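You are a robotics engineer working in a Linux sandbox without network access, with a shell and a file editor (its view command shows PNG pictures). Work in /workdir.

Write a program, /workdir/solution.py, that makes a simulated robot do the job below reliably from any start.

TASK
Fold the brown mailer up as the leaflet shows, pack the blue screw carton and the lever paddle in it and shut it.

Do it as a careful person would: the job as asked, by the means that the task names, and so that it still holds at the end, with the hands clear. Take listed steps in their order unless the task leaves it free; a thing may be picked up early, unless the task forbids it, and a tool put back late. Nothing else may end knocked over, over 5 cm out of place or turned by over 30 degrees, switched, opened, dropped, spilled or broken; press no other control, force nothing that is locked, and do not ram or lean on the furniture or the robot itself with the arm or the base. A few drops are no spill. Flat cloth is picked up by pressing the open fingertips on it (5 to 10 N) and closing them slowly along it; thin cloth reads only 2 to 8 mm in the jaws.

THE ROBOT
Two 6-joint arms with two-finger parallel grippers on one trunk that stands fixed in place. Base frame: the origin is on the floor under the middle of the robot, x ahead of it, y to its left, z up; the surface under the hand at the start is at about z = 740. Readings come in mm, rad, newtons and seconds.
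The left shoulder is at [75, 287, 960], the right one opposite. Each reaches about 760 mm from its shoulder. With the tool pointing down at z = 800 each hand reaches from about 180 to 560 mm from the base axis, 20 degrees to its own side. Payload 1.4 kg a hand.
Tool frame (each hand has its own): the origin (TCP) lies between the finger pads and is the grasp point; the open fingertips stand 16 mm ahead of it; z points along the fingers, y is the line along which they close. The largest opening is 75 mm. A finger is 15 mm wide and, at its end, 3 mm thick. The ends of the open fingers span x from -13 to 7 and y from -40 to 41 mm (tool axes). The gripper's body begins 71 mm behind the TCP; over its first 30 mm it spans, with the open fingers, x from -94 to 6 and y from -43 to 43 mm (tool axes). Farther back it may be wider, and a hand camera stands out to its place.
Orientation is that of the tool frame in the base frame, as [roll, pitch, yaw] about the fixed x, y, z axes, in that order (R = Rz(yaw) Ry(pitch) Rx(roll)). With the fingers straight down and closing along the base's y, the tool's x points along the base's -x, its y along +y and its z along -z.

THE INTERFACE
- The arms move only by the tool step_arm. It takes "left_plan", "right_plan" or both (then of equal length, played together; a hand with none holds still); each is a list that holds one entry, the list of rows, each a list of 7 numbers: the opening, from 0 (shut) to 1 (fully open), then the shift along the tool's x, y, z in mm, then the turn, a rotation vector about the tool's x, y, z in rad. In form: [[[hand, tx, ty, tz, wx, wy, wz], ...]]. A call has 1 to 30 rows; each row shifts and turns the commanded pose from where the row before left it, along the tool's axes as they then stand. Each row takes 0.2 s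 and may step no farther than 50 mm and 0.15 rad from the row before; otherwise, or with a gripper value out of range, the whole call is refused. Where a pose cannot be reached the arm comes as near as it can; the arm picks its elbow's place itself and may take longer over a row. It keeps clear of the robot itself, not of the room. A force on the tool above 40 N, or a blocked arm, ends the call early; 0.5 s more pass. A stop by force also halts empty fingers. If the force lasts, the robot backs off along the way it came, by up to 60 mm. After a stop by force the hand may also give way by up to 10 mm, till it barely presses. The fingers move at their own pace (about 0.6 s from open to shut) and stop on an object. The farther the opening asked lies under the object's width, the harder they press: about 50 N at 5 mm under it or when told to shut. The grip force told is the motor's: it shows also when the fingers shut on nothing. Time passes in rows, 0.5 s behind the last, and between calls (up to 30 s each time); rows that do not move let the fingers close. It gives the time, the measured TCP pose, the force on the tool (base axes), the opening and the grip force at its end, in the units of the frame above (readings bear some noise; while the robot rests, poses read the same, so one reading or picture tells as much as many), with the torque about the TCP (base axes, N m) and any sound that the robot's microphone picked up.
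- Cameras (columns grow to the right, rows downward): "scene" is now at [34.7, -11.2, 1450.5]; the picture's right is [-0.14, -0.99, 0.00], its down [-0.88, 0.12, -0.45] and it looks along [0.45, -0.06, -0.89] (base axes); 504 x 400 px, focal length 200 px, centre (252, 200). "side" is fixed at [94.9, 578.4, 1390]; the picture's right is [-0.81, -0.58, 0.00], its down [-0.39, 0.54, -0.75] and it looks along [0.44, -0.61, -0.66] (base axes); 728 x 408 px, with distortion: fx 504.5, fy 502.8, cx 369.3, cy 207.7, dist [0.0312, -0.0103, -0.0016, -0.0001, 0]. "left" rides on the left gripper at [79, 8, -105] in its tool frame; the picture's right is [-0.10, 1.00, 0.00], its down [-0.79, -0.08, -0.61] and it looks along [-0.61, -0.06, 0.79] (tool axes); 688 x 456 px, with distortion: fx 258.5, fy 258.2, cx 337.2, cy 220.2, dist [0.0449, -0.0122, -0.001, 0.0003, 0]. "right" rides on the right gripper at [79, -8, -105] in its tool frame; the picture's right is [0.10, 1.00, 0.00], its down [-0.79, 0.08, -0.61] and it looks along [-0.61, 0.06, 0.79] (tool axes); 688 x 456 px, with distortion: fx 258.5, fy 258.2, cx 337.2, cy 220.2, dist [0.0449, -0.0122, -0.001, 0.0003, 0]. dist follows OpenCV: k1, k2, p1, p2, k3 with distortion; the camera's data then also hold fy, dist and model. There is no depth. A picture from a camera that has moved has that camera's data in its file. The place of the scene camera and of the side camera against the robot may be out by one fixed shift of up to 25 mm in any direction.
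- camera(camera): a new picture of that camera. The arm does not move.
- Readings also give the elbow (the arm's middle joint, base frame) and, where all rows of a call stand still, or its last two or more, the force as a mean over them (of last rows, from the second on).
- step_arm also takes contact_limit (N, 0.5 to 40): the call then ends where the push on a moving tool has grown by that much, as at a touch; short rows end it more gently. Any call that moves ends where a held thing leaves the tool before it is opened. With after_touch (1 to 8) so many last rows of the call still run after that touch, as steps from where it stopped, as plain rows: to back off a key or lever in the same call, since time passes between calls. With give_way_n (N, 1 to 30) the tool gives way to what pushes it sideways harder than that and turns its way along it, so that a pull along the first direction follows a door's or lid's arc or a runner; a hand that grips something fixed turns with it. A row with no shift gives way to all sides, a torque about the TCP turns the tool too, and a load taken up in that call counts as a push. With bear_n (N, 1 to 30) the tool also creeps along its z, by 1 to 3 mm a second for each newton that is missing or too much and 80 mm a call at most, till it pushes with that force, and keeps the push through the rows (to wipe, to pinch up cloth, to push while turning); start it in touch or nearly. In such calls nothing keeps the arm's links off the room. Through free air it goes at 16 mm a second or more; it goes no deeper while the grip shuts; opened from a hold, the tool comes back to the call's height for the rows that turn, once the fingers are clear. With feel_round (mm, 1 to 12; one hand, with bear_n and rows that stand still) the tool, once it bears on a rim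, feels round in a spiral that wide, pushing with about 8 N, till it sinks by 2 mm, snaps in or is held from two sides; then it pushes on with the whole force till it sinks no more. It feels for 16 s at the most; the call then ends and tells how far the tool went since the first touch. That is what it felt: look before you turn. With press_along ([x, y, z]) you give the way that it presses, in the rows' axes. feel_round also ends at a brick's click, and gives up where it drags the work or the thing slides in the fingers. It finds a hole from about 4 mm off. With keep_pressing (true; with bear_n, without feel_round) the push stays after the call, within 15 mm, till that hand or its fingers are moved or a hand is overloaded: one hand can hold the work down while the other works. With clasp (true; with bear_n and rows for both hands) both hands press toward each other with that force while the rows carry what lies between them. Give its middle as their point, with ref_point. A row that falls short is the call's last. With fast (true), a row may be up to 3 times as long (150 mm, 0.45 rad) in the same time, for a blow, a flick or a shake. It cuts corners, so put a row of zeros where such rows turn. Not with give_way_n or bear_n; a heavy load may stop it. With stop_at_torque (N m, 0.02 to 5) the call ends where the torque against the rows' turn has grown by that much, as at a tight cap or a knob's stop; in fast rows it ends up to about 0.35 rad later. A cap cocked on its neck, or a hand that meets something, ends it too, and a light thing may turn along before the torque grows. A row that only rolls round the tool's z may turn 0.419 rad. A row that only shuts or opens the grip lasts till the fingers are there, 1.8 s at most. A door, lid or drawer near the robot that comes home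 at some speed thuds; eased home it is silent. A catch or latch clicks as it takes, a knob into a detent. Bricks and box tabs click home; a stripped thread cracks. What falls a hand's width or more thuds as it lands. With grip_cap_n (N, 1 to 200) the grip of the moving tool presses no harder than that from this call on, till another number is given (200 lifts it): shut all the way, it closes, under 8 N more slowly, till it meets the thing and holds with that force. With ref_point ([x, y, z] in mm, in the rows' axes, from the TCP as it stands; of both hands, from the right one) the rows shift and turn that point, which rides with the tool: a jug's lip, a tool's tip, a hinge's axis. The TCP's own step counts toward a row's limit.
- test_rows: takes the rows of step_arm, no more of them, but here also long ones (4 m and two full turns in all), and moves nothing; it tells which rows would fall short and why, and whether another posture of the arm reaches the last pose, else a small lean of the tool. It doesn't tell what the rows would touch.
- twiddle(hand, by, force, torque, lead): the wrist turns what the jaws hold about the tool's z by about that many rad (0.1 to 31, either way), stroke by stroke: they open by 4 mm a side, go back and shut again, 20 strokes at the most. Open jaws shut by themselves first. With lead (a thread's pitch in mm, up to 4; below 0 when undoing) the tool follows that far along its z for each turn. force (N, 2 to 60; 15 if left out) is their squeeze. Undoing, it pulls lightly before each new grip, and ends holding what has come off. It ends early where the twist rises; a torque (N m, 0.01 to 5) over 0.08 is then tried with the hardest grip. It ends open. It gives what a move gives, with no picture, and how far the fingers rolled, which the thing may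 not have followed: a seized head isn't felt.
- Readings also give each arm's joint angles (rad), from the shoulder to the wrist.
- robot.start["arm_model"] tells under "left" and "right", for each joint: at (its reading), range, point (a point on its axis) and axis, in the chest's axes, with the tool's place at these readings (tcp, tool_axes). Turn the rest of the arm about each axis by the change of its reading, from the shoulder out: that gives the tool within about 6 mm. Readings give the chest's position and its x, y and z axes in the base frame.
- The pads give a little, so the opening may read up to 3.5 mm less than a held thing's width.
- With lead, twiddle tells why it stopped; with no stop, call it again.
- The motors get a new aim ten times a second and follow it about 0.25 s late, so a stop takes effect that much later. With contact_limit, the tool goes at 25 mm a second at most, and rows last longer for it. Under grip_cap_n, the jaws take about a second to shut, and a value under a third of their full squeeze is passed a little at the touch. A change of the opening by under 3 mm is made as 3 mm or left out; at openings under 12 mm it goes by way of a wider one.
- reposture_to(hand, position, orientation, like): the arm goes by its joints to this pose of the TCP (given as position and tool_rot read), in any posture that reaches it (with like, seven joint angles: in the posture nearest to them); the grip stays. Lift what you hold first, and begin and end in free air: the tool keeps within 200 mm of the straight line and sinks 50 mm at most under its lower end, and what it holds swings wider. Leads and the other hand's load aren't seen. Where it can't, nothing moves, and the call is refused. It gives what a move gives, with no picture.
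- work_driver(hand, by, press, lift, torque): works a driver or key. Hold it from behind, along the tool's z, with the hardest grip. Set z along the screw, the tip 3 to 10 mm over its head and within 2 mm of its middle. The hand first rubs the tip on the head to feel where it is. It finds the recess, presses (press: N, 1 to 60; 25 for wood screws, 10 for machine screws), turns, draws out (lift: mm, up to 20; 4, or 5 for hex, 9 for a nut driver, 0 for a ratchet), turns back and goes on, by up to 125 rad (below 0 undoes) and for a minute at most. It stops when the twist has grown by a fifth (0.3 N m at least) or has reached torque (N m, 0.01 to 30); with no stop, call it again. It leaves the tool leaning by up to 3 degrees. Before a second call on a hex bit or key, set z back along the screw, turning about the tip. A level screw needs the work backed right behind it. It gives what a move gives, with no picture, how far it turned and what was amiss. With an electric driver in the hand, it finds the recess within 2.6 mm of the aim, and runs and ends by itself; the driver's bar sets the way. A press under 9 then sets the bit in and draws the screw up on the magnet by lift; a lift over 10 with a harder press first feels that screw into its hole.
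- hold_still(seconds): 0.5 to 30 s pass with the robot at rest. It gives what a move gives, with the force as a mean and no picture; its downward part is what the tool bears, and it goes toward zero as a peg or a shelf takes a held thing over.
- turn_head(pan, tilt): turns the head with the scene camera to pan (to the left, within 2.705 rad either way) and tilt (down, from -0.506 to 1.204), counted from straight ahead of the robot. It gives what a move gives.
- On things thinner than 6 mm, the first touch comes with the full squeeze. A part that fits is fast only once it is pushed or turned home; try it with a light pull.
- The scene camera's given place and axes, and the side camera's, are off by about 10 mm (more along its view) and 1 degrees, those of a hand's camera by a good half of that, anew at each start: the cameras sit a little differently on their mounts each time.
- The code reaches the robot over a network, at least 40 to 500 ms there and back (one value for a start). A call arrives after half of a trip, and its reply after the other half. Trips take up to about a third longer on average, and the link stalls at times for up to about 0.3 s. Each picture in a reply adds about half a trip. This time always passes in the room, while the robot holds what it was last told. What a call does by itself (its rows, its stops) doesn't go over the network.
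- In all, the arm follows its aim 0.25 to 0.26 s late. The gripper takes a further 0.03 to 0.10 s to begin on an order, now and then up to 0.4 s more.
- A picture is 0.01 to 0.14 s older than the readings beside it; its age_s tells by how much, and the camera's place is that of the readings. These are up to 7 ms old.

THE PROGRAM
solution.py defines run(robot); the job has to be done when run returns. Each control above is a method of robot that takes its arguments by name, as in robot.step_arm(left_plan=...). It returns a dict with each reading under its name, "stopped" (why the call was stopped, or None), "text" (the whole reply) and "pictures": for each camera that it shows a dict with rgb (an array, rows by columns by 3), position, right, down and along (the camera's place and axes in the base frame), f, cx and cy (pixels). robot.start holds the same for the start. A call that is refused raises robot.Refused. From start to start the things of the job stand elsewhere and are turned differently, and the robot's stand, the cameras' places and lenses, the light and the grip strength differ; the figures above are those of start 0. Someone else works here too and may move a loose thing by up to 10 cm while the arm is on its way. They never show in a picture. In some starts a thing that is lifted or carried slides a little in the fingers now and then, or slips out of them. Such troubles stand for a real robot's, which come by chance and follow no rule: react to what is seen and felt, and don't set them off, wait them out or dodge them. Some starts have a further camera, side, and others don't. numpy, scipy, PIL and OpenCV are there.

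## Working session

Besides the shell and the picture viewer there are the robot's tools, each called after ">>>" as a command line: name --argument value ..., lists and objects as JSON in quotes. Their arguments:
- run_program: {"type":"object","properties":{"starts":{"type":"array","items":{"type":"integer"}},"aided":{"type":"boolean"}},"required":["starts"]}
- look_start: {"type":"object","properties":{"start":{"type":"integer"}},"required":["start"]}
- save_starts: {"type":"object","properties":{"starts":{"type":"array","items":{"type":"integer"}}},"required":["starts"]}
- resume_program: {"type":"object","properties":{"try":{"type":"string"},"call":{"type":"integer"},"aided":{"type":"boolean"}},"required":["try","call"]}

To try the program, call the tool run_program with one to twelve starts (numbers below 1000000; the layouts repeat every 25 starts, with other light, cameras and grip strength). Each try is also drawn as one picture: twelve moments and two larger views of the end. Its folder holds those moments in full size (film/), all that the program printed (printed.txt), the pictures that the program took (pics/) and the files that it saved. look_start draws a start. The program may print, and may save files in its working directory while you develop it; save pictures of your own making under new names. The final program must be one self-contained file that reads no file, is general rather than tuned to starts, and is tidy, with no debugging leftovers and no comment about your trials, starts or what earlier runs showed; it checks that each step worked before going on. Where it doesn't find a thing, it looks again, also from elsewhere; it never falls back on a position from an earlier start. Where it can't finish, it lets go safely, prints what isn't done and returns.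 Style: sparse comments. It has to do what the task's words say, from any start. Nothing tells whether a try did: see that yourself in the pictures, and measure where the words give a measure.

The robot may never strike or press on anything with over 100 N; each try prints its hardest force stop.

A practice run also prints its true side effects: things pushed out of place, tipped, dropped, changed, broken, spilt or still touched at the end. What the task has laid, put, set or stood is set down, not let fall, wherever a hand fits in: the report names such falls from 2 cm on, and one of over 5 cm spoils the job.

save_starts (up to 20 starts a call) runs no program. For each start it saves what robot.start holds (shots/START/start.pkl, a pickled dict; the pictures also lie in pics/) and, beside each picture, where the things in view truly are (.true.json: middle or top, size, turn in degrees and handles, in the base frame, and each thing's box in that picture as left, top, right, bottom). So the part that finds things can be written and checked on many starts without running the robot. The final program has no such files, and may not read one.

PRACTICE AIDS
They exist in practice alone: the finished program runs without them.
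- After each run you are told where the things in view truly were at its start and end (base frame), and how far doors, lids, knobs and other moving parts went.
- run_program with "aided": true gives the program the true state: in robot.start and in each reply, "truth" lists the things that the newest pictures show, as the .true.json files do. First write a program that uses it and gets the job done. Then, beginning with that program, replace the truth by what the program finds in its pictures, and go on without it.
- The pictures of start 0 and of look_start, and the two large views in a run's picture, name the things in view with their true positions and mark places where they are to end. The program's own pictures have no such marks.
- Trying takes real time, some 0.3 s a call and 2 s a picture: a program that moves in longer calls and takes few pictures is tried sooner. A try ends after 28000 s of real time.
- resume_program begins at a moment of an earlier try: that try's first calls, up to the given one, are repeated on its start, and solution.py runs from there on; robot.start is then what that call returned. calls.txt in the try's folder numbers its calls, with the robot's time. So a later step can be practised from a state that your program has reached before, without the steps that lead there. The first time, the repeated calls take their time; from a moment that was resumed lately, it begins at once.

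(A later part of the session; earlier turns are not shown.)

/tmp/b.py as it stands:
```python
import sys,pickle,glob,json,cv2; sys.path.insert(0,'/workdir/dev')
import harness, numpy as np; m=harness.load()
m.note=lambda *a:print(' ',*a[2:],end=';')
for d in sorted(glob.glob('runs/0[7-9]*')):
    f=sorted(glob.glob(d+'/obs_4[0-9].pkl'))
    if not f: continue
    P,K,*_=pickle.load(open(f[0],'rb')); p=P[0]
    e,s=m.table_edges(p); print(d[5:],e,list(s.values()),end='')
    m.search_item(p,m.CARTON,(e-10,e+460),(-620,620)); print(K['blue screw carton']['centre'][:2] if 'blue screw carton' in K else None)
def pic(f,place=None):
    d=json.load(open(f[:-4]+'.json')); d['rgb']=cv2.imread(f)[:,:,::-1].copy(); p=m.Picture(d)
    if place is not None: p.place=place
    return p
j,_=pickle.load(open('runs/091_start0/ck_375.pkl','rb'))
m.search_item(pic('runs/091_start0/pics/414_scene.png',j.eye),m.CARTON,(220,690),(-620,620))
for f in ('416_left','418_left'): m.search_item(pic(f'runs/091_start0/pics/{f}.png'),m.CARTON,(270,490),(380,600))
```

>>> run_program --starts '[6,7,8,9,10,11]' --aided true

```text
start 6: the program ran to its end; ended at 928 s after 494 calls; force stops 1, the hardest at 40 N; side effects: none; picture: runs/094_start6/film.png
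truly, at the start (base frame, mm): brown mailer middle [440.0, 163.0, 741.0], turned 141.0 degrees; blue screw carton middle [615.0, 385.0, 750.0], turned 148.0 degrees; brown mailer inside top [437.0, 160.0, 743.0], turned 141.0 degrees; lever paddle middle [486.0, -238.0, 748.0], turned 71.0 degrees; brown mailer right inner wall middle [287.0, 288.0, 741.0], turned to -0.0 degrees (shut 90.0, open 0.0); brown mailer right wall top middle [315.0, 266.0, 741.0], turned to -0.0 degrees (shut 90.0, open 0.0); brown mailer right front ear middle [406.0, 304.0, 741.0], turned to -0.0 degrees (shut 90.0, open 0.0); brown mailer right outer wall middle [342.0, 243.0, 741.0], turned to -0.0 degrees (shut 90.0, open 0.0); brown mailer right back ear middle [295.0, 168.0, 741.0], turned to -0.0 degrees (shut 90.0, open 0.0)
truly, at the end (base frame, mm): brown mailer middle [408.0, -30.0, 741.0], turned -87.0 degrees; blue screw carton middle [403.0, 4.0, 753.0], turned -177.0 degrees; brown mailer inside top [412.0, -30.0, 743.0], turned -87.0 degrees; lever paddle middle [409.0, -68.0, 751.0], turned 1.0 degrees; brown mailer right wall top middle [413.0, -120.0, 807.0], turned to 86.4 degrees (shut 90.0, open 0.0); brown mailer right front ear middle [381.0, -122.0, 773.0], turned to 89.5 degrees (shut 90.0, open 0.0); brown mailer right outer wall middle [413.0, -124.0, 774.0], turned to 89.6 degrees (shut 90.0, open 0.0); brown mailer right inner wall middle [413.0, -117.0, 775.0], turned to 93.0 degrees (shut 90.0, open 0.0); brown mailer right lid wing middle [413.0, -107.0, 781.0], turned to 103.1 degrees (shut 90.0, open 0.0); brown mailer right back ear middle [444.0, -119.0, 772.0], turned to 89.5 degrees (shut 90.0, open 0.0); brown mailer left wall top middle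 [402.0, 60.0, 807.0], turned to 89.7 degrees (shut 90.0, open 0.0); brown mailer left front ear middle [371.0, 58.0, 773.0], turned to 89.5 degrees (shut 90.0, open 0.0)
truly, parts that move: brown mailer right inner wall turns from 90 (shut) to 0 (open) degrees: -0 at the start, -0 to 115.4 on the way, 93 at the end; brown mailer right wall top turns from 90 (shut) to 0 (open) degrees: -0 at the start, -0.1 to 87.8 on the way, 86.4 at the end; brown mailer right front ear turns from 90 (shut) to 0 (open) degrees: -0 at the start, -67.6 to 155.5 on the way, 89.5 at the end; brown mailer right outer wall turns from 90 (shut) to 0 (open) degrees: -0 at the start, -0.3 to 90.4 on the way, 89.6 at the end; brown mailer right back ear turns from 90 (shut) to 0 (open) degrees: -0 at the start, -32 to 168.1 on the way, 89.5 at the end; brown mailer front wall turns from 90 (shut) to 0 (open) degrees: 0 at the start, 0 to 157.9 on the way, 89.3 at the end; brown mailer right lid wing turns from 90 (shut) to 0 (open) degrees: -0 at the start, -0.2 to 172 on the way, 103.1 at the end; brown mailer back wall turns from 90 (shut) to 0 (open) degrees: -0 at the start, -0 to 148.1 on the way, 91 at the end

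start 7: the program ran to its end; ended at 325 s after 161 calls; force stops 0; side effects: none; picture: runs/094_start7/film.png
truly, at the start (base frame, mm): brown mailer middle [423.0, -167.0, 741.0], turned -25.0 degrees; blue screw carton middle [339.0, 257.0, 750.0], turned 139.0 degrees; brown mailer inside top [425.0, -163.0, 743.0], turned -25.0 degrees; lever paddle middle [400.0, -535.0, 748.0], turned 35.0 degrees; brown mailer left front ear middle [282.0, -198.0, 741.0], turned to -0.0 degrees (shut 90.0, open 0.0); brown mailer front wall middle [386.0, -247.0, 741.0], turned to 0.0 degrees (shut 90.0, open 0.0); brown mailer left outer wall middle [309.0, -114.0, 741.0], turned to -0.0 degrees (shut 90.0, open 0.0); brown mailer left wall top middle [276.0, -99.0, 741.0], turned to -0.0 degrees (shut 90.0, open 0.0); brown mailer left inner wall middle [244.0, -84.0, 741.0], turned to -0.0 degrees (shut 90.0, open 0.0); brown mailer right front ear middle [491.0, -295.0, 741.0], turned to -0.0 degrees (shut 90.0, open 0.0); brown mailer left back ear middle [355.0, -39.0, 741.0], turned to 0.0 degrees (shut 90.0, open 0.0); brown mailer back wall middle [461.0, -86.0, 741.0], turned to -0.0 degrees (shut 90.0, open 0.0); brown mailer right outer wall middle [538.0, -220.0, 741.0], turned to -0.0 degrees (shut 90.0, open 0.0); brown mailer right wall top middle [570.0, -235.0, 741.0], turned to 0.0 degrees (shut 90.0, open 0.0); brown mailer right back ear middle [564.0, -135.0, 741.0], turned to 0.0 degrees (shut 90.0, open 0.0); brown mailer right inner wall middle [602.0, -249.0, 741.0], turned to 0.0 degrees (shut 90.0, open 0.0)
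truly, at the end (base frame, mm): brown mailer middle [392.0, 0.0, 742.0], turned -7.0 degrees; blue screw carton middle [396.0, 399.0, 750.0], turned 180.0 degrees; brown mailer inside top [393.0, 4.0, 743.0], turned -7.0 degrees; lever paddle middle [400.0, -535.0, 748.0], turned 35.0 degrees; brown mailer tuck flap middle [422.0, 258.0, 742.0], turned to 0.4 degrees (shut 90.0, open 0.0); brown mailer left lid wing middle [307.0, 187.0, 742.0], turned to 0.2 degrees (shut 90.0, open 0.0); brown mailer lid middle [413.0, 175.0, 742.0], turned to 0.3 degrees (shut 90.0, open 0.0); brown mailer left back ear middle [288.0, 100.0, 742.0], turned to 0.1 degrees (shut 90.0, open 0.0); brown mailer front wall middle [382.0, -88.0, 749.0], turned to 13.5 degrees (shut 90.0, open 0.0); brown mailer left front ear middle [268.0, -73.0, 749.0], turned to 1.0 degrees (shut 90.0, open 0.0); brown mailer right lid wing middle [518.0, 163.0, 742.0], turned to 0.0 degrees (shut 90.0, open 0.0)
truly, parts that move: brown mailer left front ear turns from 90 (shut) to 0 (open) degrees: -0 at the start, -0 to 1.2 on the way, 1 at the end; brown mailer front wall turns from 90 (shut) to 0 (open) degrees: 0 at the start, 0 to 67.6 on the way, 13.5 at the end; brown mailer left outer wall turns from 90 (shut) to 0 (open) degrees: -0 at the start, -0 to 2.8 on the way, 0.3 at the end; brown mailer left wall top turns from 90 (shut) to 0 (open) degrees: -0 at the start, -0 to -0 on the way, -0 at the end; brown mailer left inner wall turns from 90 (shut) to 0 (open) degrees: -0 at the start, -0 to -0 on the way, -0 at the end; brown mailer right front ear turns from 90 (shut) to 0 (open) degrees: -0 at the start, -0.8 to 0.1 on the way, -0.8 at the end; brown mailer left back ear turns from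 90 (shut) to 0 (open) degrees: 0 at the start, 0 to 0.1 on the way, 0.1 at the end; brown mailer back wall turns from 90 (shut) to 0 (open) degrees: -0 at the start, -1 to -0 on the way, -0.5 at the end

start 8: the program ran to its end; ended at 1221 s after 585 calls; force stops 0; side effects: none; picture: runs/094_start8/film.png
truly, at the start (base frame, mm): brown mailer middle [426.0, -13.0, 741.0], turned -79.0 degrees; blue screw carton middle [332.0, 430.0, 750.0], turned -137.0 degrees; brown mailer inside top [430.0, -12.0, 743.0], turned -79.0 degrees; lever paddle middle [528.0, -310.0, 748.0], turned -148.0 degrees; brown mailer left inner wall middle [388.0, 180.0, 741.0], turned to 0.0 degrees (shut 90.0, open 0.0); brown mailer right front ear middle [361.0, -143.0, 741.0], turned to -0.0 degrees (shut 90.0, open 0.0); brown mailer left wall top middle [395.0, 146.0, 741.0], turned to 0.0 degrees (shut 90.0, open 0.0); brown mailer left outer wall middle [402.0, 111.0, 741.0], turned to -0.0 degrees (shut 90.0, open 0.0); brown mailer front wall middle [339.0, -30.0, 741.0], turned to 0.0 degrees (shut 90.0, open 0.0); brown mailer left front ear middle [318.0, 83.0, 741.0], turned to -0.0 degrees (shut 90.0, open 0.0); brown mailer right outer wall middle [450.0, -137.0, 741.0], turned to -0.0 degrees (shut 90.0, open 0.0); brown mailer right wall top middle [456.0, -172.0, 741.0], turned to 0.0 degrees (shut 90.0, open 0.0); brown mailer left back ear middle [490.0, 116.0, 741.0], turned to 0.0 degrees (shut 90.0, open 0.0); brown mailer right inner wall middle [463.0, -207.0, 741.0], turned to 0.0 degrees (shut 90.0, open 0.0); brown mailer right back ear middle [534.0, -109.0, 741.0], turned to 0.0 degrees (shut 90.0, open 0.0); brown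 mailer back wall middle [513.0, 4.0, 741.0], turned to -0.0 degrees (shut 90.0, open 0.0)
truly, at the end (base frame, mm): brown mailer middle [406.0, 3.0, 741.0], turned -91.0 degrees; blue screw carton middle [332.0, 430.0, 750.0], turned -137.0 degrees; brown mailer inside top [410.0, 3.0, 743.0], turned -91.0 degrees; lever paddle middle [392.0, -448.0, 748.0], turned -179.0 degrees; brown mailer left inner wall middle [408.0, 186.0, 769.0], turned to 55.8 degrees (shut 90.0, open 0.0); brown mailer left wall top middle [408.0, 165.0, 742.0], turned to 0.2 degrees (shut 90.0, open 0.0); brown mailer right wall top middle [405.0, -87.0, 807.0], turned to 77.6 degrees (shut 90.0, open 0.0); brown mailer right lid wing middle [486.0, -104.0, 857.0], turned to -0.0 degrees (shut 90.0, open 0.0); brown mailer right front ear middle [375.0, -87.0, 772.0], turned to 89.5 degrees (shut 90.0, open 0.0); brown mailer right outer wall middle [405.0, -91.0, 774.0], turned to 89.7 degrees (shut 90.0, open 0.0); brown mailer left front ear middle [376.0, 99.0, 772.0], turned to 76.0 degrees (shut 90.0, open 0.0); brown mailer right inner wall middle [405.0, -83.0, 776.0], turned to 101.6 degrees (shut 90.0, open 0.0); brown mailer left outer wall middle [407.0, 129.0, 742.0], turned to 0.6 degrees (shut 90.0, open 0.0); brown mailer left lid wing middle [488.0, 108.0, 857.0], turned to 0.0 degrees (shut 90.0, open 0.0); brown mailer right back ear middle [438.0, -87.0, 774.0], turned to 89.6 degrees (shut 90.0, open 0.0); brown mailer left back ear middle [440.0, 92.0, 774.0], turned to 90.7 degrees (shut 90.0, open 0.0)
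truly, parts that move: brown mailer left inner wall turns from 90 (shut) to 0 (open) degrees: 0 at the start, 0 to 85.4 on the way, 55.8 at the end; brown mailer right front ear turns from 90 (shut) to 0 (open) degrees: -0 at the start, -61.1 to 152.6 on the way, 89.5 at the end; brown mailer left wall top turns from 90 (shut) to 0 (open) degrees: 0 at the start, -1.6 to 2.1 on the way, 0.2 at the end; brown mailer left outer wall turns from 90 (shut) to 0 (open) degrees: -0 at the start, -0.1 to 0.9 on the way, 0.6 at the end; brown mailer front wall turns from 90 (shut) to 0 (open) degrees: 0 at the start, 0 to 157.9 on the way, 91.2 at the end; brown mailer left front ear turns from 90 (shut) to 0 (open) degrees: -0 at the start, -67.8 to 165.6 on the way, 76 at the end; brown mailer right outer wall turns from 90 (shut) to 0 (open) degrees: -0 at the start, -0.1 to 90.4 on the way, 89.7 at the end; brown mailer right wall top turns from 90 (shut) to 0 (open) degrees: 0 at the start, -0.1 to 83.8 on the way, 77.6 at the end

start 9: the program ran to its end; ended at 896 s after 470 calls; force stops 0; side effects: none; picture: runs/094_start9/film.png
truly, at the start (base frame, mm): brown mailer middle [405.0, -69.0, 741.0], turned 178.0 degrees; blue screw carton middle [424.0, 200.0, 750.0], turned -14.0 degrees; brown mailer inside top [405.0, -73.0, 743.0], turned 178.0 degrees; lever paddle middle [269.0, -423.0, 748.0], turned -164.0 degrees; brown mailer right lid wing middle [293.0, -242.0, 741.0], turned to 0.0 degrees (shut 90.0, open 0.0); brown mailer right front ear middle [293.0, 23.0, 741.0], turned to -0.0 degrees (shut 90.0, open 0.0); brown mailer lid middle [399.0, -245.0, 741.0], turned to -0.0 degrees (shut 90.0, open 0.0); brown mailer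 right back ear middle [287.0, -153.0, 741.0], turned to 0.0 degrees (shut 90.0, open 0.0); brown mailer back wall middle [402.0, -158.0, 741.0], turned to -0.0 degrees (shut 90.0, open 0.0); brown mailer front wall middle [408.0, 20.0, 741.0], turned to 0.0 degrees (shut 90.0, open 0.0); brown mailer tuck flap middle [396.0, -329.0, 741.0], turned to -0.0 degrees (shut 90.0, open 0.0); brown mailer right outer wall middle [279.0, -65.0, 741.0], turned to -0.0 degrees (shut 90.0, open 0.0); brown mailer right wall top middle [243.0, -63.0, 741.0], turned to -0.0 degrees (shut 90.0, open 0.0); brown mailer left lid wing middle [505.0, -249.0, 741.0], turned to 0.0 degrees (shut 90.0, open 0.0); brown mailer left back ear middle [517.0, -160.0, 741.0], turned to 0.0 degrees (shut 90.0, open 0.0); brown mailer right inner wall middle [208.0, -62.0, 741.0], turned to -0.0 degrees (shut 90.0, open 0.0)
truly, at the end (base frame, mm): brown mailer middle [417.0, -24.0, 741.0], turned -89.0 degrees; blue screw carton middle [408.0, 9.0, 753.0], turned -3.0 degrees; brown mailer inside top [421.0, -24.0, 743.0], turned -89.0 degrees; lever paddle middle [411.0, -61.0, 751.0], turned -180.0 degrees; brown mailer right wall top middle [418.0, -115.0, 807.0], turned to 80.8 degrees (shut 90.0, open 0.0); brown mailer right front ear middle [386.0, -115.0, 773.0], turned to 89.5 degrees (shut 90.0, open 0.0); brown mailer right outer wall middle [418.0, -118.0, 774.0], turned to 89.6 degrees (shut 90.0, open 0.0); brown mailer right inner wall middle [418.0, -111.0, 776.0], turned to 98.5 degrees (shut 90.0, open 0.0); brown mailer right lid wing middle [419.0, -101.0, 781.0], turned to 103.2 degrees (shut 90.0, open 0.0); brown mailer right back ear middle [449.0, -114.0, 772.0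], turned to 89.5 degrees (shut 90.0, open 0.0); brown mailer left wall top middle [416.0, 66.0, 807.0], turned to 85.5 degrees (shut 90.0, open 0.0); brown mailer left front ear middle [384.0, 65.0, 773.0], turned to 89.5 degrees (shut 90.0, open 0.0)
truly, parts that move: brown mailer right lid wing turns from 90 (shut) to 0 (open) degrees: 0 at the start, 0 to 172 on the way, 103.2 at the end; brown mailer right front ear turns from 90 (shut) to 0 (open) degrees: -0 at the start, -66.1 to 154.2 on the way, 89.5 at the end; brown mailer lid turns from 90 (shut) to 0 (open) degrees: -0 at the start, -41.9 to 91.5 on the way, 91.5 at the end; brown mailer right back ear turns from 90 (shut) to 0 (open) degrees: 0 at the start, -27.9 to 163.9 on the way, 89.5 at the end; brown mailer back wall turns from 90 (shut) to 0 (open) degrees: -0 at the start, -0 to 147.1 on the way, 90.9 at the end; brown mailer front wall turns from 90 (shut) to 0 (open) degrees: 0 at the start, 0 to 157.4 on the way, 89.3 at the end; brown mailer tuck flap turns from 90 (shut) to 0 (open) degrees: -0 at the start, -0 to 125.3 on the way, 88.1 at the end; brown mailer right outer wall turns from 90 (shut) to 0 (open) degrees: -0 at the start, -0.1 to 90.4 on the way, 89.6 at the end

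start 10: the program ran to its end; ended at 1042 s after 585 calls; force stops 0; side effects: none; picture: runs/094_start10/film.png
truly, at the start (base frame, mm): brown mailer middle [544.0, -71.0, 741.0], turned 136.0 degrees; blue screw carton middle [516.0, 201.0, 750.0], turned 173.0 degrees; brown mailer inside top [541.0, -74.0, 743.0], turned 136.0 degrees; lever paddle middle [454.0, -538.0, 748.0], turned -157.0 degrees; brown mailer tuck flap middle [363.0, -258.0, 741.0], turned to -0.0 degrees (shut 90.0, open 0.0); brown mailer left lid wing middle [497.0, -272.0, 741.0], turned to 0.0 degrees (shut 90.0, open 0.0)
truly, at the end (base frame, mm): brown mailer middle [509.0, -38.0, 741.0], turned -75.0 degrees; blue screw carton middle [485.0, 4.0, 753.0], turned -167.0 degrees; lever paddle middle [507.0, -75.0, 751.0], turned -165.0 degrees; brown mailer tuck flap middle [449.0, -54.0, 860.0], turned to 52.4 degrees (shut 90.0, open 0.0); brown mailer right wall top middle [533.0, -125.0, 807.0], turned to 80.8 degrees (shut 90.0, open 0.0); brown mailer right lid wing middle [526.0, -113.0, 818.0], turned to 103.0 degrees (shut 90.0, open 0.0)
truly, parts that move: brown mailer tuck flap turns from 90 (shut) to 0 (open) degrees: -0 at the start, -0 to 115 on the way, 52.4 at the end; brown mailer left lid wing turns from 90 (shut) to 0 (open) degrees: 0 at the start, 0 to 172 on the way, 100.4 at the end; brown mailer lid turns from 90 (shut) to 0 (open) degrees: -0 at the start, -42.7 to 87.1 on the way, 54.3 at the end; brown mailer right lid wing turns from 90 (shut) to 0 (open) degrees: 0 at the start, 0 to 172 on the way, 103 at the end; brown mailer left back ear turns from 90 (shut) to 0 (open) degrees: 0 at the start, -27.9 to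 172 on the way, 89.5 at the end; brown mailer back wall turns from 90 (shut) to 0 (open) degrees: -0 at the start, -0 to 146.5 on the way, 91.2 at the end; brown mailer right wall top turns from 90 (shut) to 0 (open) degrees: 0 at the start, -0.1 to 82.4 on the way, 80.8 at the end; brown mailer right inner wall turns from 90 (shut) to 0 (open) degrees: 0 at the start, 0 to 120.7 on the way, 98.4 at the end

start 11: the program ran to its end; ended at 1025 s after 548 calls; force stops 0; side effects: none; picture: runs/094_start11/film.png
truly, at the start (base frame, mm): brown mailer middle [441.0, 53.0, 741.0], turned -54.0 degrees; blue screw carton middle [494.0, 451.0, 750.0], turned -24.0 degrees; brown mailer inside top [445.0, 55.0, 743.0], turned -54.0 degrees; lever paddle middle [436.0, -191.0, 748.0], turned -34.0 degrees; brown mailer left inner wall middle [325.0, 211.0, 741.0], turned to -0.0 degrees (shut 90.0, open 0.0); brown mailer right front ear middle [439.0, -92.0, 741.0], turned to -0.0 degrees (shut 90.0, open 0.0)
truly, at the end (base frame, mm): brown mailer middle [401.0, 5.0, 741.0], turned -91.0 degrees; blue screw carton middle [494.0, 451.0, 750.0], turned -24.0 degrees; brown mailer inside top [405.0, 5.0, 743.0], turned -91.0 degrees; lever paddle middle [407.0, -457.0, 748.0], turned 0.0 degrees; brown mailer left inner wall middle [404.0, 132.0, 823.0], turned to 63.4 degrees (shut 90.0, open 0.0); brown mailer left wall top middle [404.0, 145.0, 792.0], turned to 6.1 degrees (shut 90.0, open 0.0); brown mailer left outer wall middle [404.0, 121.0, 765.0], turned to 47.2 degrees (shut 90.0, open 0.0); brown mailer right lid wing middle [477.0, -102.0, 858.0], turned to 0.1 degrees (shut 90.0, open 0.0); brown mailer left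 lid wing middle [482.0, 110.0, 858.0], turned to 0.1 degrees (shut 90.0, open 0.0); brown mailer right wall top middle [400.0, -85.0, 807.0], turned to 77.5 degrees (shut 90.0, open 0.0); brown mailer left front ear middle [371.0, 98.0, 773.0], turned to 85.5 degrees (shut 90.0, open 0.0); brown mailer right front ear middle [368.0, -84.0, 773.0], turned to 89.5 degrees (shut 90.0, open 0.0); brown mailer right outer wall middle [400.0, -88.0, 774.0], turned to 89.7 degrees (shut 90.0, open 0.0); brown mailer right inner wall middle [400.0, -81.0, 776.0], turned to 101.8 degrees (shut 90.0, open 0.0); brown mailer left back ear middle [435.0, 96.0, 773.0], turned to 87.2 degrees (shut 90.0, open 0.0); brown mailer right back ear middle [431.0, -86.0, 773.0], turned to 89.5 degrees (shut 90.0, open 0.0)
truly, parts that move: brown mailer left inner wall turns from 90 (shut) to 0 (open) degrees: -0 at the start, -0 to 107.4 on the way, 63.4 at the end; brown mailer right front ear turns from 90 (shut) to 0 (open) degrees: -0 at the start, -60.8 to 152.3 on the way, 89.5 at the end; brown mailer left wall top turns from 90 (shut) to 0 (open) degrees: -0 at the start, -0.5 to 18.4 on the way, 6.1 at the end; brown mailer left back ear turns from 90 (shut) to 0 (open) degrees: 0 at the start, -30.4 to 170.9 on the way, 87.2 at the end; brown mailer left outer wall turns from 90 (shut) to 0 (open) degrees: -0 at the start, -0.8 to 90.4 on the way, 47.2 at the end; brown mailer left lid wing turns from 90 (shut) to 0 (open) degrees: 0 at the start, 0 to 0.2 on the way, 0.1 at the end; brown mailer left front ear turns from 90 (shut) to 0 (open) degrees: -0 at the start, -67.7 to 154.9 on the way, 85.5 at the end; brown mailer back wall turns from 90 (shut) to 0 (open) degrees: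 -0 at the start, -0 to 147.7 on the way, 89.2 at the end
```

```bash
cd /workdir && python b.py 6 | grep -v '^ *$' | cut -c1-260
```

```text
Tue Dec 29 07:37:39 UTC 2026
094_start7 
  FAILED lift the front wall the mailer is not in sight
  ~~~~~~~~^^^^^^^
  File "/workdir/dev/p5_job.py", line 716, in ensure
  raise Failed(f"could not {what}")
  prog.Failed: could not lift the front wall
094_start9 [2@170 46] 
  FAILED turn the mailer sideways the jaws missed the front wall
 [3@218 46 x2] [4@243 28] [5@286 82 -21] [6@327 91 82] [7@355 88 76] [8@428 89 83 67 85] [9@502 86 83 63 86] [10@611 82 97 90] [11@695 86 94 90 81] [12@725] [13@758] [14@852 172 103 68 42] [15@896 92 88 103 103]
094_start6 [2@176 64 x2] [3@197 64] [4@222 29] [5@266 82 -21] [6@307 91 80] [7@356 90 78 x2] [8@427 89 83 70 88] [9@501 88 82 66 88 F1] [10@612 87 92 90] [11@702 90 89 90 87] [12@732] [13@768] [14@864 172 103 69 42] [15@928 92 88 103 103 x2]
094_start10 [0.4@156 x3] [2@199 59] [3@220 60] [4@245 28] [5@286 81 -21] [6@324 91 81] [7@370 89 77 x2] [8@438 89 81 66 87] [9@506 87 83 63 89] [10@619 82 97 90] [11@699 90 90 90 81] [12@729] [13@760] [14@848 172 103 60 42] 
  ~~~~~~~~^^^^^^^
  File "/workdir/dev/p5_job.py", line 716, in ensure
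  raise Failed(f"could not {what}")
  prog.Failed: could not shut the lid
094_start11 [2@144 56] [3@171 56] [4@196 20] [5@239 82 -22] [6@279 92 82] [7@308 89 78] [8@378 89 84 69 85] [9@446 88 82 66 85] [10@581 83 96 90] 
  FAILED roll the left side the tabs do not click home
  FAILED roll the left side the tabs do not click home
  FAILED roll the left side the tabs do not click home
  FAILED roll the left side the tabs do not click home
  FAILED roll the left side the tabs do not click home
  ~~~~~~~~^^^^^^^
  File "/workdir/dev/p5_job.py", line 716, in ensure
  raise Failed(f"could not {what}")
  prog.Failed: could not roll the left side
094_start8 [2@186 56] [3@214 56] [4@246 28] [5@292 82 -21] [6@337 92 82] [7@388 89 79 x2] [8@468 91 83 67 88] [9@549 92 83 67 78] [10@690 84 96 90] 
  FAILED roll the left side the tabs do not click home
  FAILED roll the left side the tabs do not click home
  FAILED roll the left side the tabs do not click home
  FAILED roll the left side the tabs do not click home
  FAILED roll the left side the tabs do not click home
  ~~~~~~~~^^^^^^^
  File "/workdir/dev/p5_job.py", line 716, in ensure
  raise Failed(f"could not {what}")
  prog.Failed: could not roll the left side
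```

```bash
cd /workdir && python b.py 94_7 2-2 150 | head -48
```

```text
== lift the front wall call 65 t 115.8
#67 obs err [0. 0.] -0.0 moved [0. 0.] -0.0 share 84  | 
squeeze -2.5 69.6
#73 stroke | box 0 1 0 | front=35 | tip 26 1 20 off -3 1 -0 F -15 7 -28 o63 g9
squeeze -2.5 62.2
#76 stroke | box 0 1 0 | front=59 | tip 21 2 23 off -2 2 0 F -22 10 -29 o60 g6
squeeze -2.5 57.4
#79 stroke | box 0 1 0 | front=68 | tip 21 2 21 off -1 2 1 F -21 9 -29 o55 g11
#83 obs err [ 0.4 -0. ] 0.1 moved [0.8 1.3] 0.2 share 96 front:33/32 | front=32
== lift the front wall call 83 t 156.3
#85 obs err [ 0.3 -0.1] 0.1 moved [-0.1 -0.1] -0.0 share 81  | 
squeeze -2.5 55.0
#94 stroke | box 36 112 -2 tilt 15 | front=15 Louter=3 | tip -68 35 -4 off -88 35 -24 F -6 0 -27 o15 g0
squeeze -2.5 50.4
#97 stroke | box 34 126 -3 | front=34 | tip -73 31 13 off -92 31 -5 F -14 5 -34 o33 g12
#101 obs err [-0.2 -0.2] -0.5 moved [-7.2 31. ] 2.4 share 96 front:22/22 | front=22
== lift the front wall call 101 t 193.8
#103 obs err [-0.3 -0.3] -0.6 moved [-0.1 -0.1] -0.0 share 78  | 
squeeze -2.5 57.3
#112 stroke | box 51 70 -20 tilt 12 | front=12 | tip -76 31 -2 off -98 31 -23 F -22 9 -27 o14 g0
squeeze -2.5 57.0
#115 stroke | box 37 124 -6 | front=32 | tip -86 33 13 off -108 33 -7 F -16 6 -31 o34 g14
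#119 obs err [0.4 0.1] 0.1 moved [-14.7   3.7] -4.3 share 95 front:13/14 | front=14
== lift the front wall call 119 t 230.5
#121 obs err [0.3 0. ] 0.0 moved [-0.1 -0. ] -0.1 share 75  | 
squeeze -2.5 56.6
#130 stroke | box 8 -14 -16 |  | tip -61 19 5 off -85 19 -13 F -21 8 -24 o17 g0
squeeze -2.5 54.1
#133 stroke | box 5 105 3 tilt 5 | front=4 | tip -72 21 6 off -92 21 -15 F -22 9 -28 o13 g0
squeeze -2.5 51.0
#136 stroke | box 3 97 1 tilt 4 |  | tip -69 20 3 off -88 20 -16 F -18 7 -27 o0 g36
#140 obs err [0.6 0. ] 0.2 moved [-26.6   6.5] -2.9 share 92 front:13/14 | front=14
== lift the front wall call 140 t 276.6
shove right [ 108. -121.    0.] [ 415.5 -279.7  740. ] [ 457.6 -111.6  740. ] [ 0.  0. -1.] -> [396.4  38.6] 70.4
#142 obs err [ 0.6 -0. ] 0.2 moved [-0. -0.] 0.0 share 92  | 
#148 shoved | box -59 91 23 |  | tip 62 75 20 off -0 43 23 F -11 -11 -16 o0 g45
#151 obs err [ 0.9 -0.3] 0.0 moved [  0.3 -42.2] 13.0 share 87  | 
#153 obs err [ 0.5 -1.7] -0.3 moved [-0.4 -1.3] -0.3 share 17  | 
FAILED lift the front wall the mailer is not in sight
  [ 157 right hand out of reach, approached as far as the arm can : row 4 (row 4: joint 4 at its end (1 is at the shoulder); short by 11.0 mm and 0.01
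#161 obs err [ 0.9 -0.4] 0.0 moved [-0.1 -0. ] -0.0 share 87 front:13/14 | 
Traceback (most recent call last):
  File "/workdir/dev/harness.py", line 71, in run
    try: f(robot)
         ~^^^^^^^
  File "solution.py", line 6, in run
    j=begin(robot,m); go(j)
                      ~~^^^
```

```bash
cd /workdir && python b.py 94_8 11-11 150 | head -30; echo; python b.py 94_11 11-11 150 | head -32; echo; python b.py 94_9 11-11 150 | head -18
```

```text
== roll the left side call 314 t 690.1
#317 pinched side wall | box 3 -1 0 |  | tip 90 -4 28 off 1 -4 -2 F -1 2 -5 o9 g33
#318 straightened | box 2 3 -0 tilt 1 |  | tip 90 1 30 off 0 1 -0 F -1 -1 -5 o9 g33
#322 obs err [-1.   1.1] 0.2 moved [0.7 3.5] -0.2 share 48  | 
#324 obs err [-0.6  1. ] 0.1 moved [ 0.4 -0.1] -0.1 share 76  | 
squeeze -2.5 66.5
#333 stroke | box 1 -1 -0 | Linner=31 | tip 25 -3 20 off -4 -3 1 F -9 -5 -28 o64 g10
squeeze -2.5 63.9
#336 stroke | box 1 -1 -0 | Linner=42 | tip 25 -3 22 off -3 -3 3 F -11 -6 -28 o62 g11
#339 obs err [-0.7  0.9] 0.1 moved [-0.1 -0.1] 0.0 share 76 Linner:8/13 | Linner=13 Lrim=-2
#341 obs err [-0.7  0.9] 0.1 moved [-0. -0.] -0.0 share 74  | 
squeeze -2.5 66.5
#350 stroke | box 1 -1 -0 | Linner=45 | tip 24 -3 21 off -5 -3 3 F -11 -8 -29 o64 g12
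squeeze -2.5 68.6
#353 stroke | box 1 -1 -0 | Linner=85 Lrim=2 | tip 12 -3 14 off -18 -3 -6 F -7 -6 -25 o33 g0
#356 obs err [-0.7  0.9] 0.2 moved [ 0.1 -0. ] 0.1 share 73 Linner:44/43 | Linner=43
#359 over | box 1 -1 -0 | Linner=54 | tip -8 -14 48 off 5 16 -17 F -8 -10 -2 o50 g0
#360 in | box 1 -1 -0 |  | tip -6 -21 11 off 3 12 -10 F -7 -8 -9 o66 g0
#361 press 12 0 0 66 200 | box 1 -1 -0 | front=91 | tip -4 -21 9 off 2 0 0 F -4 -5 -19 o66 g0
#362 press 20 4 0 66 200 | box 1 -1 -0 |  | tip -6 -20 7 off -1 1 1 F -8 -7 -28 o67 g4
#363 press 23 11 0 66 200 | box 1 -1 -0 | Lfe=125 | tip -25 -22 10 off -17 -2 5 F -13 -7 -28 o67 g4
#364 press 23 11 0 66 200 | box 1 -1 -0 | Lfe=137 | tip -29 -20 6 off -2 2 -1 F -17 -6 -29 o68 g6
#365 press 20 5 4 50 200 | box 1 -1 -0 | Lbe=114 Lfe=166 | tip -35 -19 0 off -6 1 -4 F 1 1 -21 o51 g0
#367 shut | box 2 -1 -0 | Lbe=89 Lfe=88 | tip -6 -38 9 off -3 -7 6 F 6 5 8 o2 g55
#368 press 8 0 0 0 2 | box 2 -1 -0 |  | tip -8 -37 8 off -1 1 2 F 0 -4 -16 o3 g6
#369 press 16 2 2 0 2 | box 2 -1 -0 |  | tip -5 -37 6 off 3 1 -0 F -2 -4 -24 o3 g5
#370 press 23 5 3 0 2 | box 2 -1 -0 |  | tip -2 -34 0 off 3 3 -3 F -3 -3 -29 o3 g5
#372 shut | box 1 -2 1 |  | tip -6 -37 10 off -3 -6 6 F -11 -9 -5 o2 g55
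#373 press 8 0 0 0 2 | box 1 -2 1 |  | tip -6 -36 8 off 0 2 1 F -4 -5 -17 o3 g6
#374 press 16 2 2 0 2 | box 1 -2 1 |  | tip -4 -34 6 off 2 1 1 F -3 -3 -25 o3 g5

== roll the left side call 293 t 581.1
#296 pinched side wall | box 2 0 -0 | front=88 | tip 93 -3 26 off 4 -3 -4 F 1 4 -4 o9 g34
#297 straightened | box 0 -2 1 |  | tip 90 -4 27 off 1 -4 -3 F -1 1 -5 o9 g34
#301 obs err [-1.1  0.4] -0.9 moved [-0.7 -1.8] -0.1 share 52  | 
#303 obs err [-0.4  0.1] -1.0 moved [ 0.7 -0.3] -0.2 share 75  | 
squeeze -2.5 69.2
#312 stroke | box 0 -0 1 | Linner=32 Lrim=2 | tip 26 -2 22 off -4 -2 3 F -10 -6 -29 o67 g12
squeeze -2.5 67.8
#315 stroke | box 0 -0 1 | Linner=45 | tip 27 -3 22 off -2 -3 2 F -14 -8 -28 o63 g8
#318 obs err [-0.5  0.2] -1.0 moved [-0.1  0.1] 0.0 share 76 Linner:13/17 | Linner=17
#321 over | box 1 -0 0 | Lbe=90 Lfe=90 Linner=71 Louter=90 Lrim=18 | tip -20 -29 67 off -7 1 1 F -11 -5 -4 o50 g1
#322 in | box 1 -0 0 | Lfe=87 Linner=104 Louter=65 Lrim=13 | tip -3 -28 17 off 6 5 -4 F -14 -10 -11 o66 g2
#323 press 12 0 0 66 200 | box 1 -0 0 | Lbe=88 | tip -1 -25 14 off 1 2 -0 F -7 -6 -21 o66 g1
#324 press 20 4 0 66 200 | box 1 -0 0 |  | tip -2 -25 13 off -0 1 1 F -13 -7 -29 o66 g3
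#325 press 23 11 0 66 200 | box 1 -0 0 | Lbe=92 Lfe=91 | tip -5 -25 13 off -0 -0 2 F -20 -8 -32 o66 g6
#326 press 23 11 0 66 200 | box 1 -0 0 | Lbe=95 Lfe=94 Linner=102 Lrim=15 | tip -6 -25 13 off 1 -0 3 F -20 -9 -33 o66 g6
#327 press 20 5 4 50 200 | box 1 -0 0 | back=88 | tip 1 -23 10 off 7 2 -1 F -6 -4 -29 o65 g58
#329 shut | box 1 2 0 | Lbe=87 Lfe=87 Louter=68 Lrim=9 | tip -7 -30 18 off -4 1 4 F -13 -14 -7 o64 g57
#330 press 8 0 0 0 2 | box 1 2 0 | Linner=104 Louter=66 Lrim=13 | tip -2 -29 14 off 5 1 -1 F -5 -5 -16 o64 g5
#331 press 16 2 2 0 2 | box 1 2 0 |  | tip 1 -28 13 off 3 1 1 F -3 -3 -25 o64 g5
#332 press 23 5 3 0 2 | box 1 2 0 |  | tip 4 -24 8 off 4 3 -2 F -4 -2 -30 o64 g6
#334 shut | box 1 2 -1 | Lrim=10 | tip -5 -30 16 off -2 1 6 F -13 -12 -10 o64 g58
#335 press 8 0 0 0 2 | box 1 2 -1 | Lrim=12 | tip -3 -29 14 off 2 2 -0 F -5 -6 -16 o64 g6
#336 press 16 2 2 0 2 | box 1 2 -1 |  | tip 1 -29 12 off 4 0 1 F -2 -1 -25 o64 g5
#337 press 23 5 3 0 2 | box 1 2 -1 |  | tip 3 -24 6 off 2 5 -3 F -3 -3 -30 o64 g5
#339 shut | box -0 2 -1 | Linner=106 | tip -3 -32 16 off -0 -1 7 F -15 -13 -10 o64 g58
#340 press 8 0 0 0 2 | box -0 2 -1 |  | tip -1 -31 14 off 2 1 1 F -6 -6 -17 o64 g6
#341 press 16 2 2 0 2 | box -0 2 -1 | Linner=104 | tip 0 -30 13 off 2 1 1 F -2 -2 -25 o64 g6
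#342 press 23 5 3 0 2 | box -0 2 -1 | Louter=64 | tip 3 -26 7 off 3 4 -3 F -3 -2 -29 o64 g6
#344 shut | box -0 3 -1 | Linner=106 | tip -3 -32 16 off -0 -1 6 F -16 -13 -9 o64 g58
#345 press 8 0 0 0 2 | box -0 3 -1 |  | tip -2 -31 14 off 1 1 0 F -5 -5 -17 o64 g6
#346 press 16 2 2 0 2 | box -0 3 -1 | Linner=104 | tip 2 -32 13 off 4 -1 2 F -4 -2 -25 o64 g5

== roll the left side call 302 t 611.4
#305 pinched side wall | box -1 -0 0 | front=88 | tip 89 -2 30 off -1 -2 -0 F -0 -1 -6 o9 g29
#306 straightened | box -0 -2 1 |  | tip 89 -3 29 off -0 -3 -1 F -3 1 -6 o9 g28
#310 obs err [-0.7  1.1] -0.2 moved [-0.9 -0.8] 0.4 share 54  | 
#312 obs err [-0.4  1.2] -0.3 moved [0.3 0.1] -0.0 share 68  | 
squeeze -2.5 69.0
#319 stroke | box 0 -1 0 | Linner=28 Lrim=4 | tip 25 -2 19 off -5 -2 -0 F -12 -8 -27 o67 g10
squeeze -2.5 69.6
#322 stroke | box 0 -1 0 | Linner=41 | tip 25 -2 20 off -5 -2 -0 F -10 -6 -26 o64 g10
#325 obs err [-0.3  1.1] -0.3 moved [ 0.  -0.1] -0.0 share 68 Linner:16/16 | Linner=16
#328 over | box 0 -1 0 | Lbe=90 Lfe=90 Linner=58 Louter=90 Lrim=28 | tip -17 -30 67 off -4 0 1 F -8 -9 -5 o50 g0
#329 in | box 0 -1 0 | back=88 Linner=110 Lrim=24 | tip -16 -28 22 off -7 5 1 F -9 -11 -13 o66 g1
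#330 press 12 0 0 66 200 | box 0 -1 0 |  | tip -16 -28 21 off -0 1 1 F -4 -7 -20 o66 g1
#331 press 20 4 0 66 200 | box 0 -1 0 | Linner=60 Lrim=89 | tip -25 -26 15 off -8 1 -4 F -5 -5 -21 o66 g0
#332 press 23 11 0 66 200 | box 0 -1 0 | Lbe=92 | tip -27 -26 14 off -0 0 2 F -18 -10 -30 o67 g5
#333 press 23 11 0 66 200 | box 0 -1 0 | Lfe=92 Lrim=91 | tip -26 -26 13 off 3 1 1 F -21 -10 -29 o67 g6
#334 press 20 5 4 50 200 | box 0 -1 0 | Lrim=94 | tip -15 -26 11 off 12 -0 0 F -4 -3 -28 o50 g2
  [ 335 STOP row 9 (left hand): HELD; the comman forces before [-2.0, 2.1, 28.2] [-0.2, 0.1, 17.4] after [1.3, -0.3, -0.7] [-0.6, -1.8, 2.2] ]
```

```bash
cd /workdir && python b.py 94_10 14-15 150 | tail -42 | head -30; python b.py 94_6 15-15 150 | tail -12; grep -n "^lift" runs/094_start7/log.txt; python b.py 94_11 10-10 130 | grep -E "over|in \||press 12"; python b.py 94_11 11-11 130 | grep -E "over|in \||obs" | tail -12
```

```text
== shut the lid call 542 t 964.6
#546 astride | box 0 1 0 |  | tip 10 -0 13 off -0 -0 0 F 8 -4 5 o60 g0
#547 ridge | box -0 13 3 | lid=57 tuck flap=62 | tip -28 -1 16 off -8 -1 -4 F -1 -5 9 o61 g0
#548 ridge | box -1 33 9 | lid=70 tuck flap=64 | tip -47 -4 22 off -15 -4 7 F 19 -10 23 o38 g1
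#551 left | box -1 33 9 |  | tip 497 -171 -37 off 0 -1 1 F 14 9 -22 o23 g0
#552 holder gone | box -1 33 9 |  | tip 34 -4 94 off 0 -2 -3 F 2 -9 -2 o38 g0
#553 entered | box 2 19 3 | lid=84 tuck flap=68 | tip 37 -33 64 off 7 -11 -12 F 2 -6 -7 o38 g0
#554 on finger [ 35. -20.  73.] [ 36. -17.  76.] | box 4 17 2 | tuck flap=59 | tip 35 -42 65 off -1 -3 -3 F -1 8 -2 o47 g1
#555 on finger [ 34. -19.  72.] [ 36. -17.  76.] | box 5 17 1 | tuck flap=57 | tip 34 -54 68 off -2 -2 -4 F 3 -9 -0 o70 g0
#556 on finger [ 34. -20.  72.] [ 36. -21.  70.] | box 4 16 1 | lid=86 tuck flap=49 | tip 34 -55 68 off -2 2 1 F 5 -16 -7 o70 g1
#557 press | box 4 16 1 | tuck flap=43 | tip 34 -56 65 off -0 -1 -1 F 2 -8 -15 o70 g0
#558 press | box 4 16 1 | tuck flap=38 | tip 34 -60 61 off 0 -4 -1 F 2 -7 -23 o70 g0
#562 obs err [-0.4 -0. ] -0.2 moved [ 4.8 14.4] 1.2 share 90 lid:56/54 tuck flap:97/52 | lid=54 tuck flap=52
== shut the lid call 563 t 1003.0
#568 astride | box 0 0 0 |  | tip 9 -1 14 off -2 -1 1 F -7 2 -14 o60 g0
#569 ridge | box -1 15 4 | lid=58 tuck flap=62 | tip -30 -0 14 off -9 -0 -6 F 5 -8 21 o60 g0
#570 ridge | box -1 33 9 | lid=71 tuck flap=64 | tip -49 -4 25 off -16 -4 10 F 17 -6 18 o38 g0
#573 left | box -1 33 9 |  | tip 510 -177 -36 off -0 -1 1 F 12 8 -19 o23 g0
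#574 holder gone | box -1 33 9 |  | tip 34 -5 93 off 0 -1 -1 F 3 -12 -4 o38 g0
#575 entered | box 1 21 4 | Lwing=102 lid=85 tuck flap=61 | tip 36 -32 63 off 6 -10 -13 F 1 -7 -6 o38 g0
#576 on finger [ 34. -17.  73.] [ 35. -16.  75.] | box 1 21 4 | tuck flap=58 | tip 34 -39 65 off -1 -0 -1 F -1 11 -3 o47 g1
#577 on finger [ 32. -16.  73.] [ 35. -16.  75.] | box 2 21 4 | tuck flap=55 | tip 32 -51 69 off -3 1 -2 F 2 -8 -1 o70 g1
#578 on finger [ 33. -17.  72.] [ 35. -20.  70.] | box 3 19 3 | tuck flap=51 | tip 33 -52 67 off -2 3 1 F 4 -15 -8 o70 g1
#579 press | box 3 19 3 | tuck flap=43 | tip 33 -53 64 off -0 -1 -2 F 1 -4 -15 o70 g0
#580 press | box 3 19 3 | lid=87 tuck flap=37 | tip 33 -56 61 off 1 -3 -1 F 1 -6 -24 o70 g0
#584 obs err [ 0.1 -0.2] 0.0 moved [ 2.5 18.2] 3.2 share 87 lid:57/54 tuck flap:93/52 | lid=54 tuck flap=52
Traceback (most recent call last):
  File "/workdir/dev/harness.py", line 71, in run
    try: f(robot)
         ~^^^^^^^
#473 entered | box 1 14 2 | lid=74 tuck flap=107 | tip 30 -22 80 off -0 0 4 F 1 -1 -11 o37 g0
#474 on finger [ 31. -10.  88.] [30. -7. 91.] | box 3 8 -0 | tuck flap=101 | tip 31 -32 79 off 1 -3 -4 F -6 8 -2 o47 g1
#475 on finger [ 30. -13.  84.] [30. -7. 91.] | box 4 5 -1 | lid=77 | tip 31 -48 81 off 1 -6 -7 F 5 -8 3 o70 g0
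#476 on finger [ 35. -26.  65.] [ 30. -11.  70.] | box 8 -3 -2 | lid=91 tuck flap=88 | tip 35 -61 63 off 5 -14 -3 F 2 -6 -15 o70 g0
#477 press | box 8 -3 -2 |  | tip 35 -61 62 off 0 -1 1 F 1 -3 -17 o70 g0
#478 press | box 8 -3 -2 |  | tip 38 -64 59 off 2 -3 -1 F -1 -1 -24 o70 g0
#482 obs err [0.3 0.8] 1.4 moved [ 8.7 -1.8] -0.7 share 76 lid:87/92 tuck flap:89/88 | 
== shut the lid call 483 t 906.8
#493 obs err [0.4 0.9] 1.1 moved [0.1 0.1] -0.3 share 80 lid:100/92 tuck flap:89/88 | 
END 15@928 92 88 103 103
== end call 494 t 928.1

36:lift 0 25
46:lift 0 25
54:lift 8 25
62:lift 16 25
#277 over | box -0 -1 1 | Rbe=90 Rfe=90 Rinner=81 Router=90 Rrim=14 | tip -19 22 62 off -6 -8 -4 F -5 14 -6 o50 g0
#278 in | box -0 -1 1 | Rinner=119 | tip -18 27 22 off -9 -6 1 F -4 14 -16 o67 g3
#279 press 12 0 0 66 200 | box -0 -1 1 |  | tip -17 26 20 off 1 -1 1 F -2 8 -21 o66 g2
#413 obs err [-1.2  0.6] -0.7 moved [-0.7  0.3] 0.1 share 77  | 
#416 over | box 1 -1 1 | Lbe=89 Lfe=89 Linner=94 Louter=85 Lrim=10 | tip -17 -25 60 off -4 5 -5 F -10 -6 -3 o50 g0
#417 in | box 1 -1 1 | Lfe=87 Linner=105 Louter=65 Lrim=12 | tip -3 -29 17 off 6 4 -4 F -13 -8 -10 o66 g1
#453 obs err [0.3 0.8] -0.7 moved [0.5 2.2] -1.0 share 94 Louter:40/47 lid:-23/-22 tuck flap:20/18 Lfe:82/85 Linner:111/61 Lrim:65
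#460 obs err [-0.6  0.1] -1.1 moved [0.1 0.3] -0.4 share 78  | 
#463 over | box 1 -0 1 | Lbe=89 Lfe=89 Linner=96 Louter=82 Lrim=10 | tip -15 -22 61 off -2 8 -5 F -13 -11 -5 o50 g0
#464 in | box 1 -0 1 | Lfe=87 Linner=105 Louter=64 Lrim=12 | tip -2 -26 16 off 7 7 -5 F -16 -13 -12 o66 g1
#500 obs err [0.1 0.5] -0.9 moved [-0.3  3.3] -1.8 share 94 Louter:40/47 lid:-22/-21 tuck flap:20/18 Lfe:82/85 Linner:114/62 Lrim:
#508 obs err [-0.6  0.1] -1.3 moved [-1.1  2.9] -0.5 share 76  | 
#511 over | box 1 -0 0 | Lfe=89 Linner=96 Louter=83 Lrim=10 | tip -15 -22 59 off -2 8 -7 F -11 -10 -2 o50 g0
#512 in | box 1 -0 0 | Lfe=87 Linner=105 Louter=64 Lrim=13 | tip -1 -25 16 off 8 8 -5 F -16 -13 -12 o66 g2
#548 obs err [-0.4  0.7] -0.8 moved [0.2 2.6] -1.5 share 94 Louter:40/47 lid:-22/-21 tuck flap:20/18 Lfe:82/86 Linner:112/63 Lrim:
```

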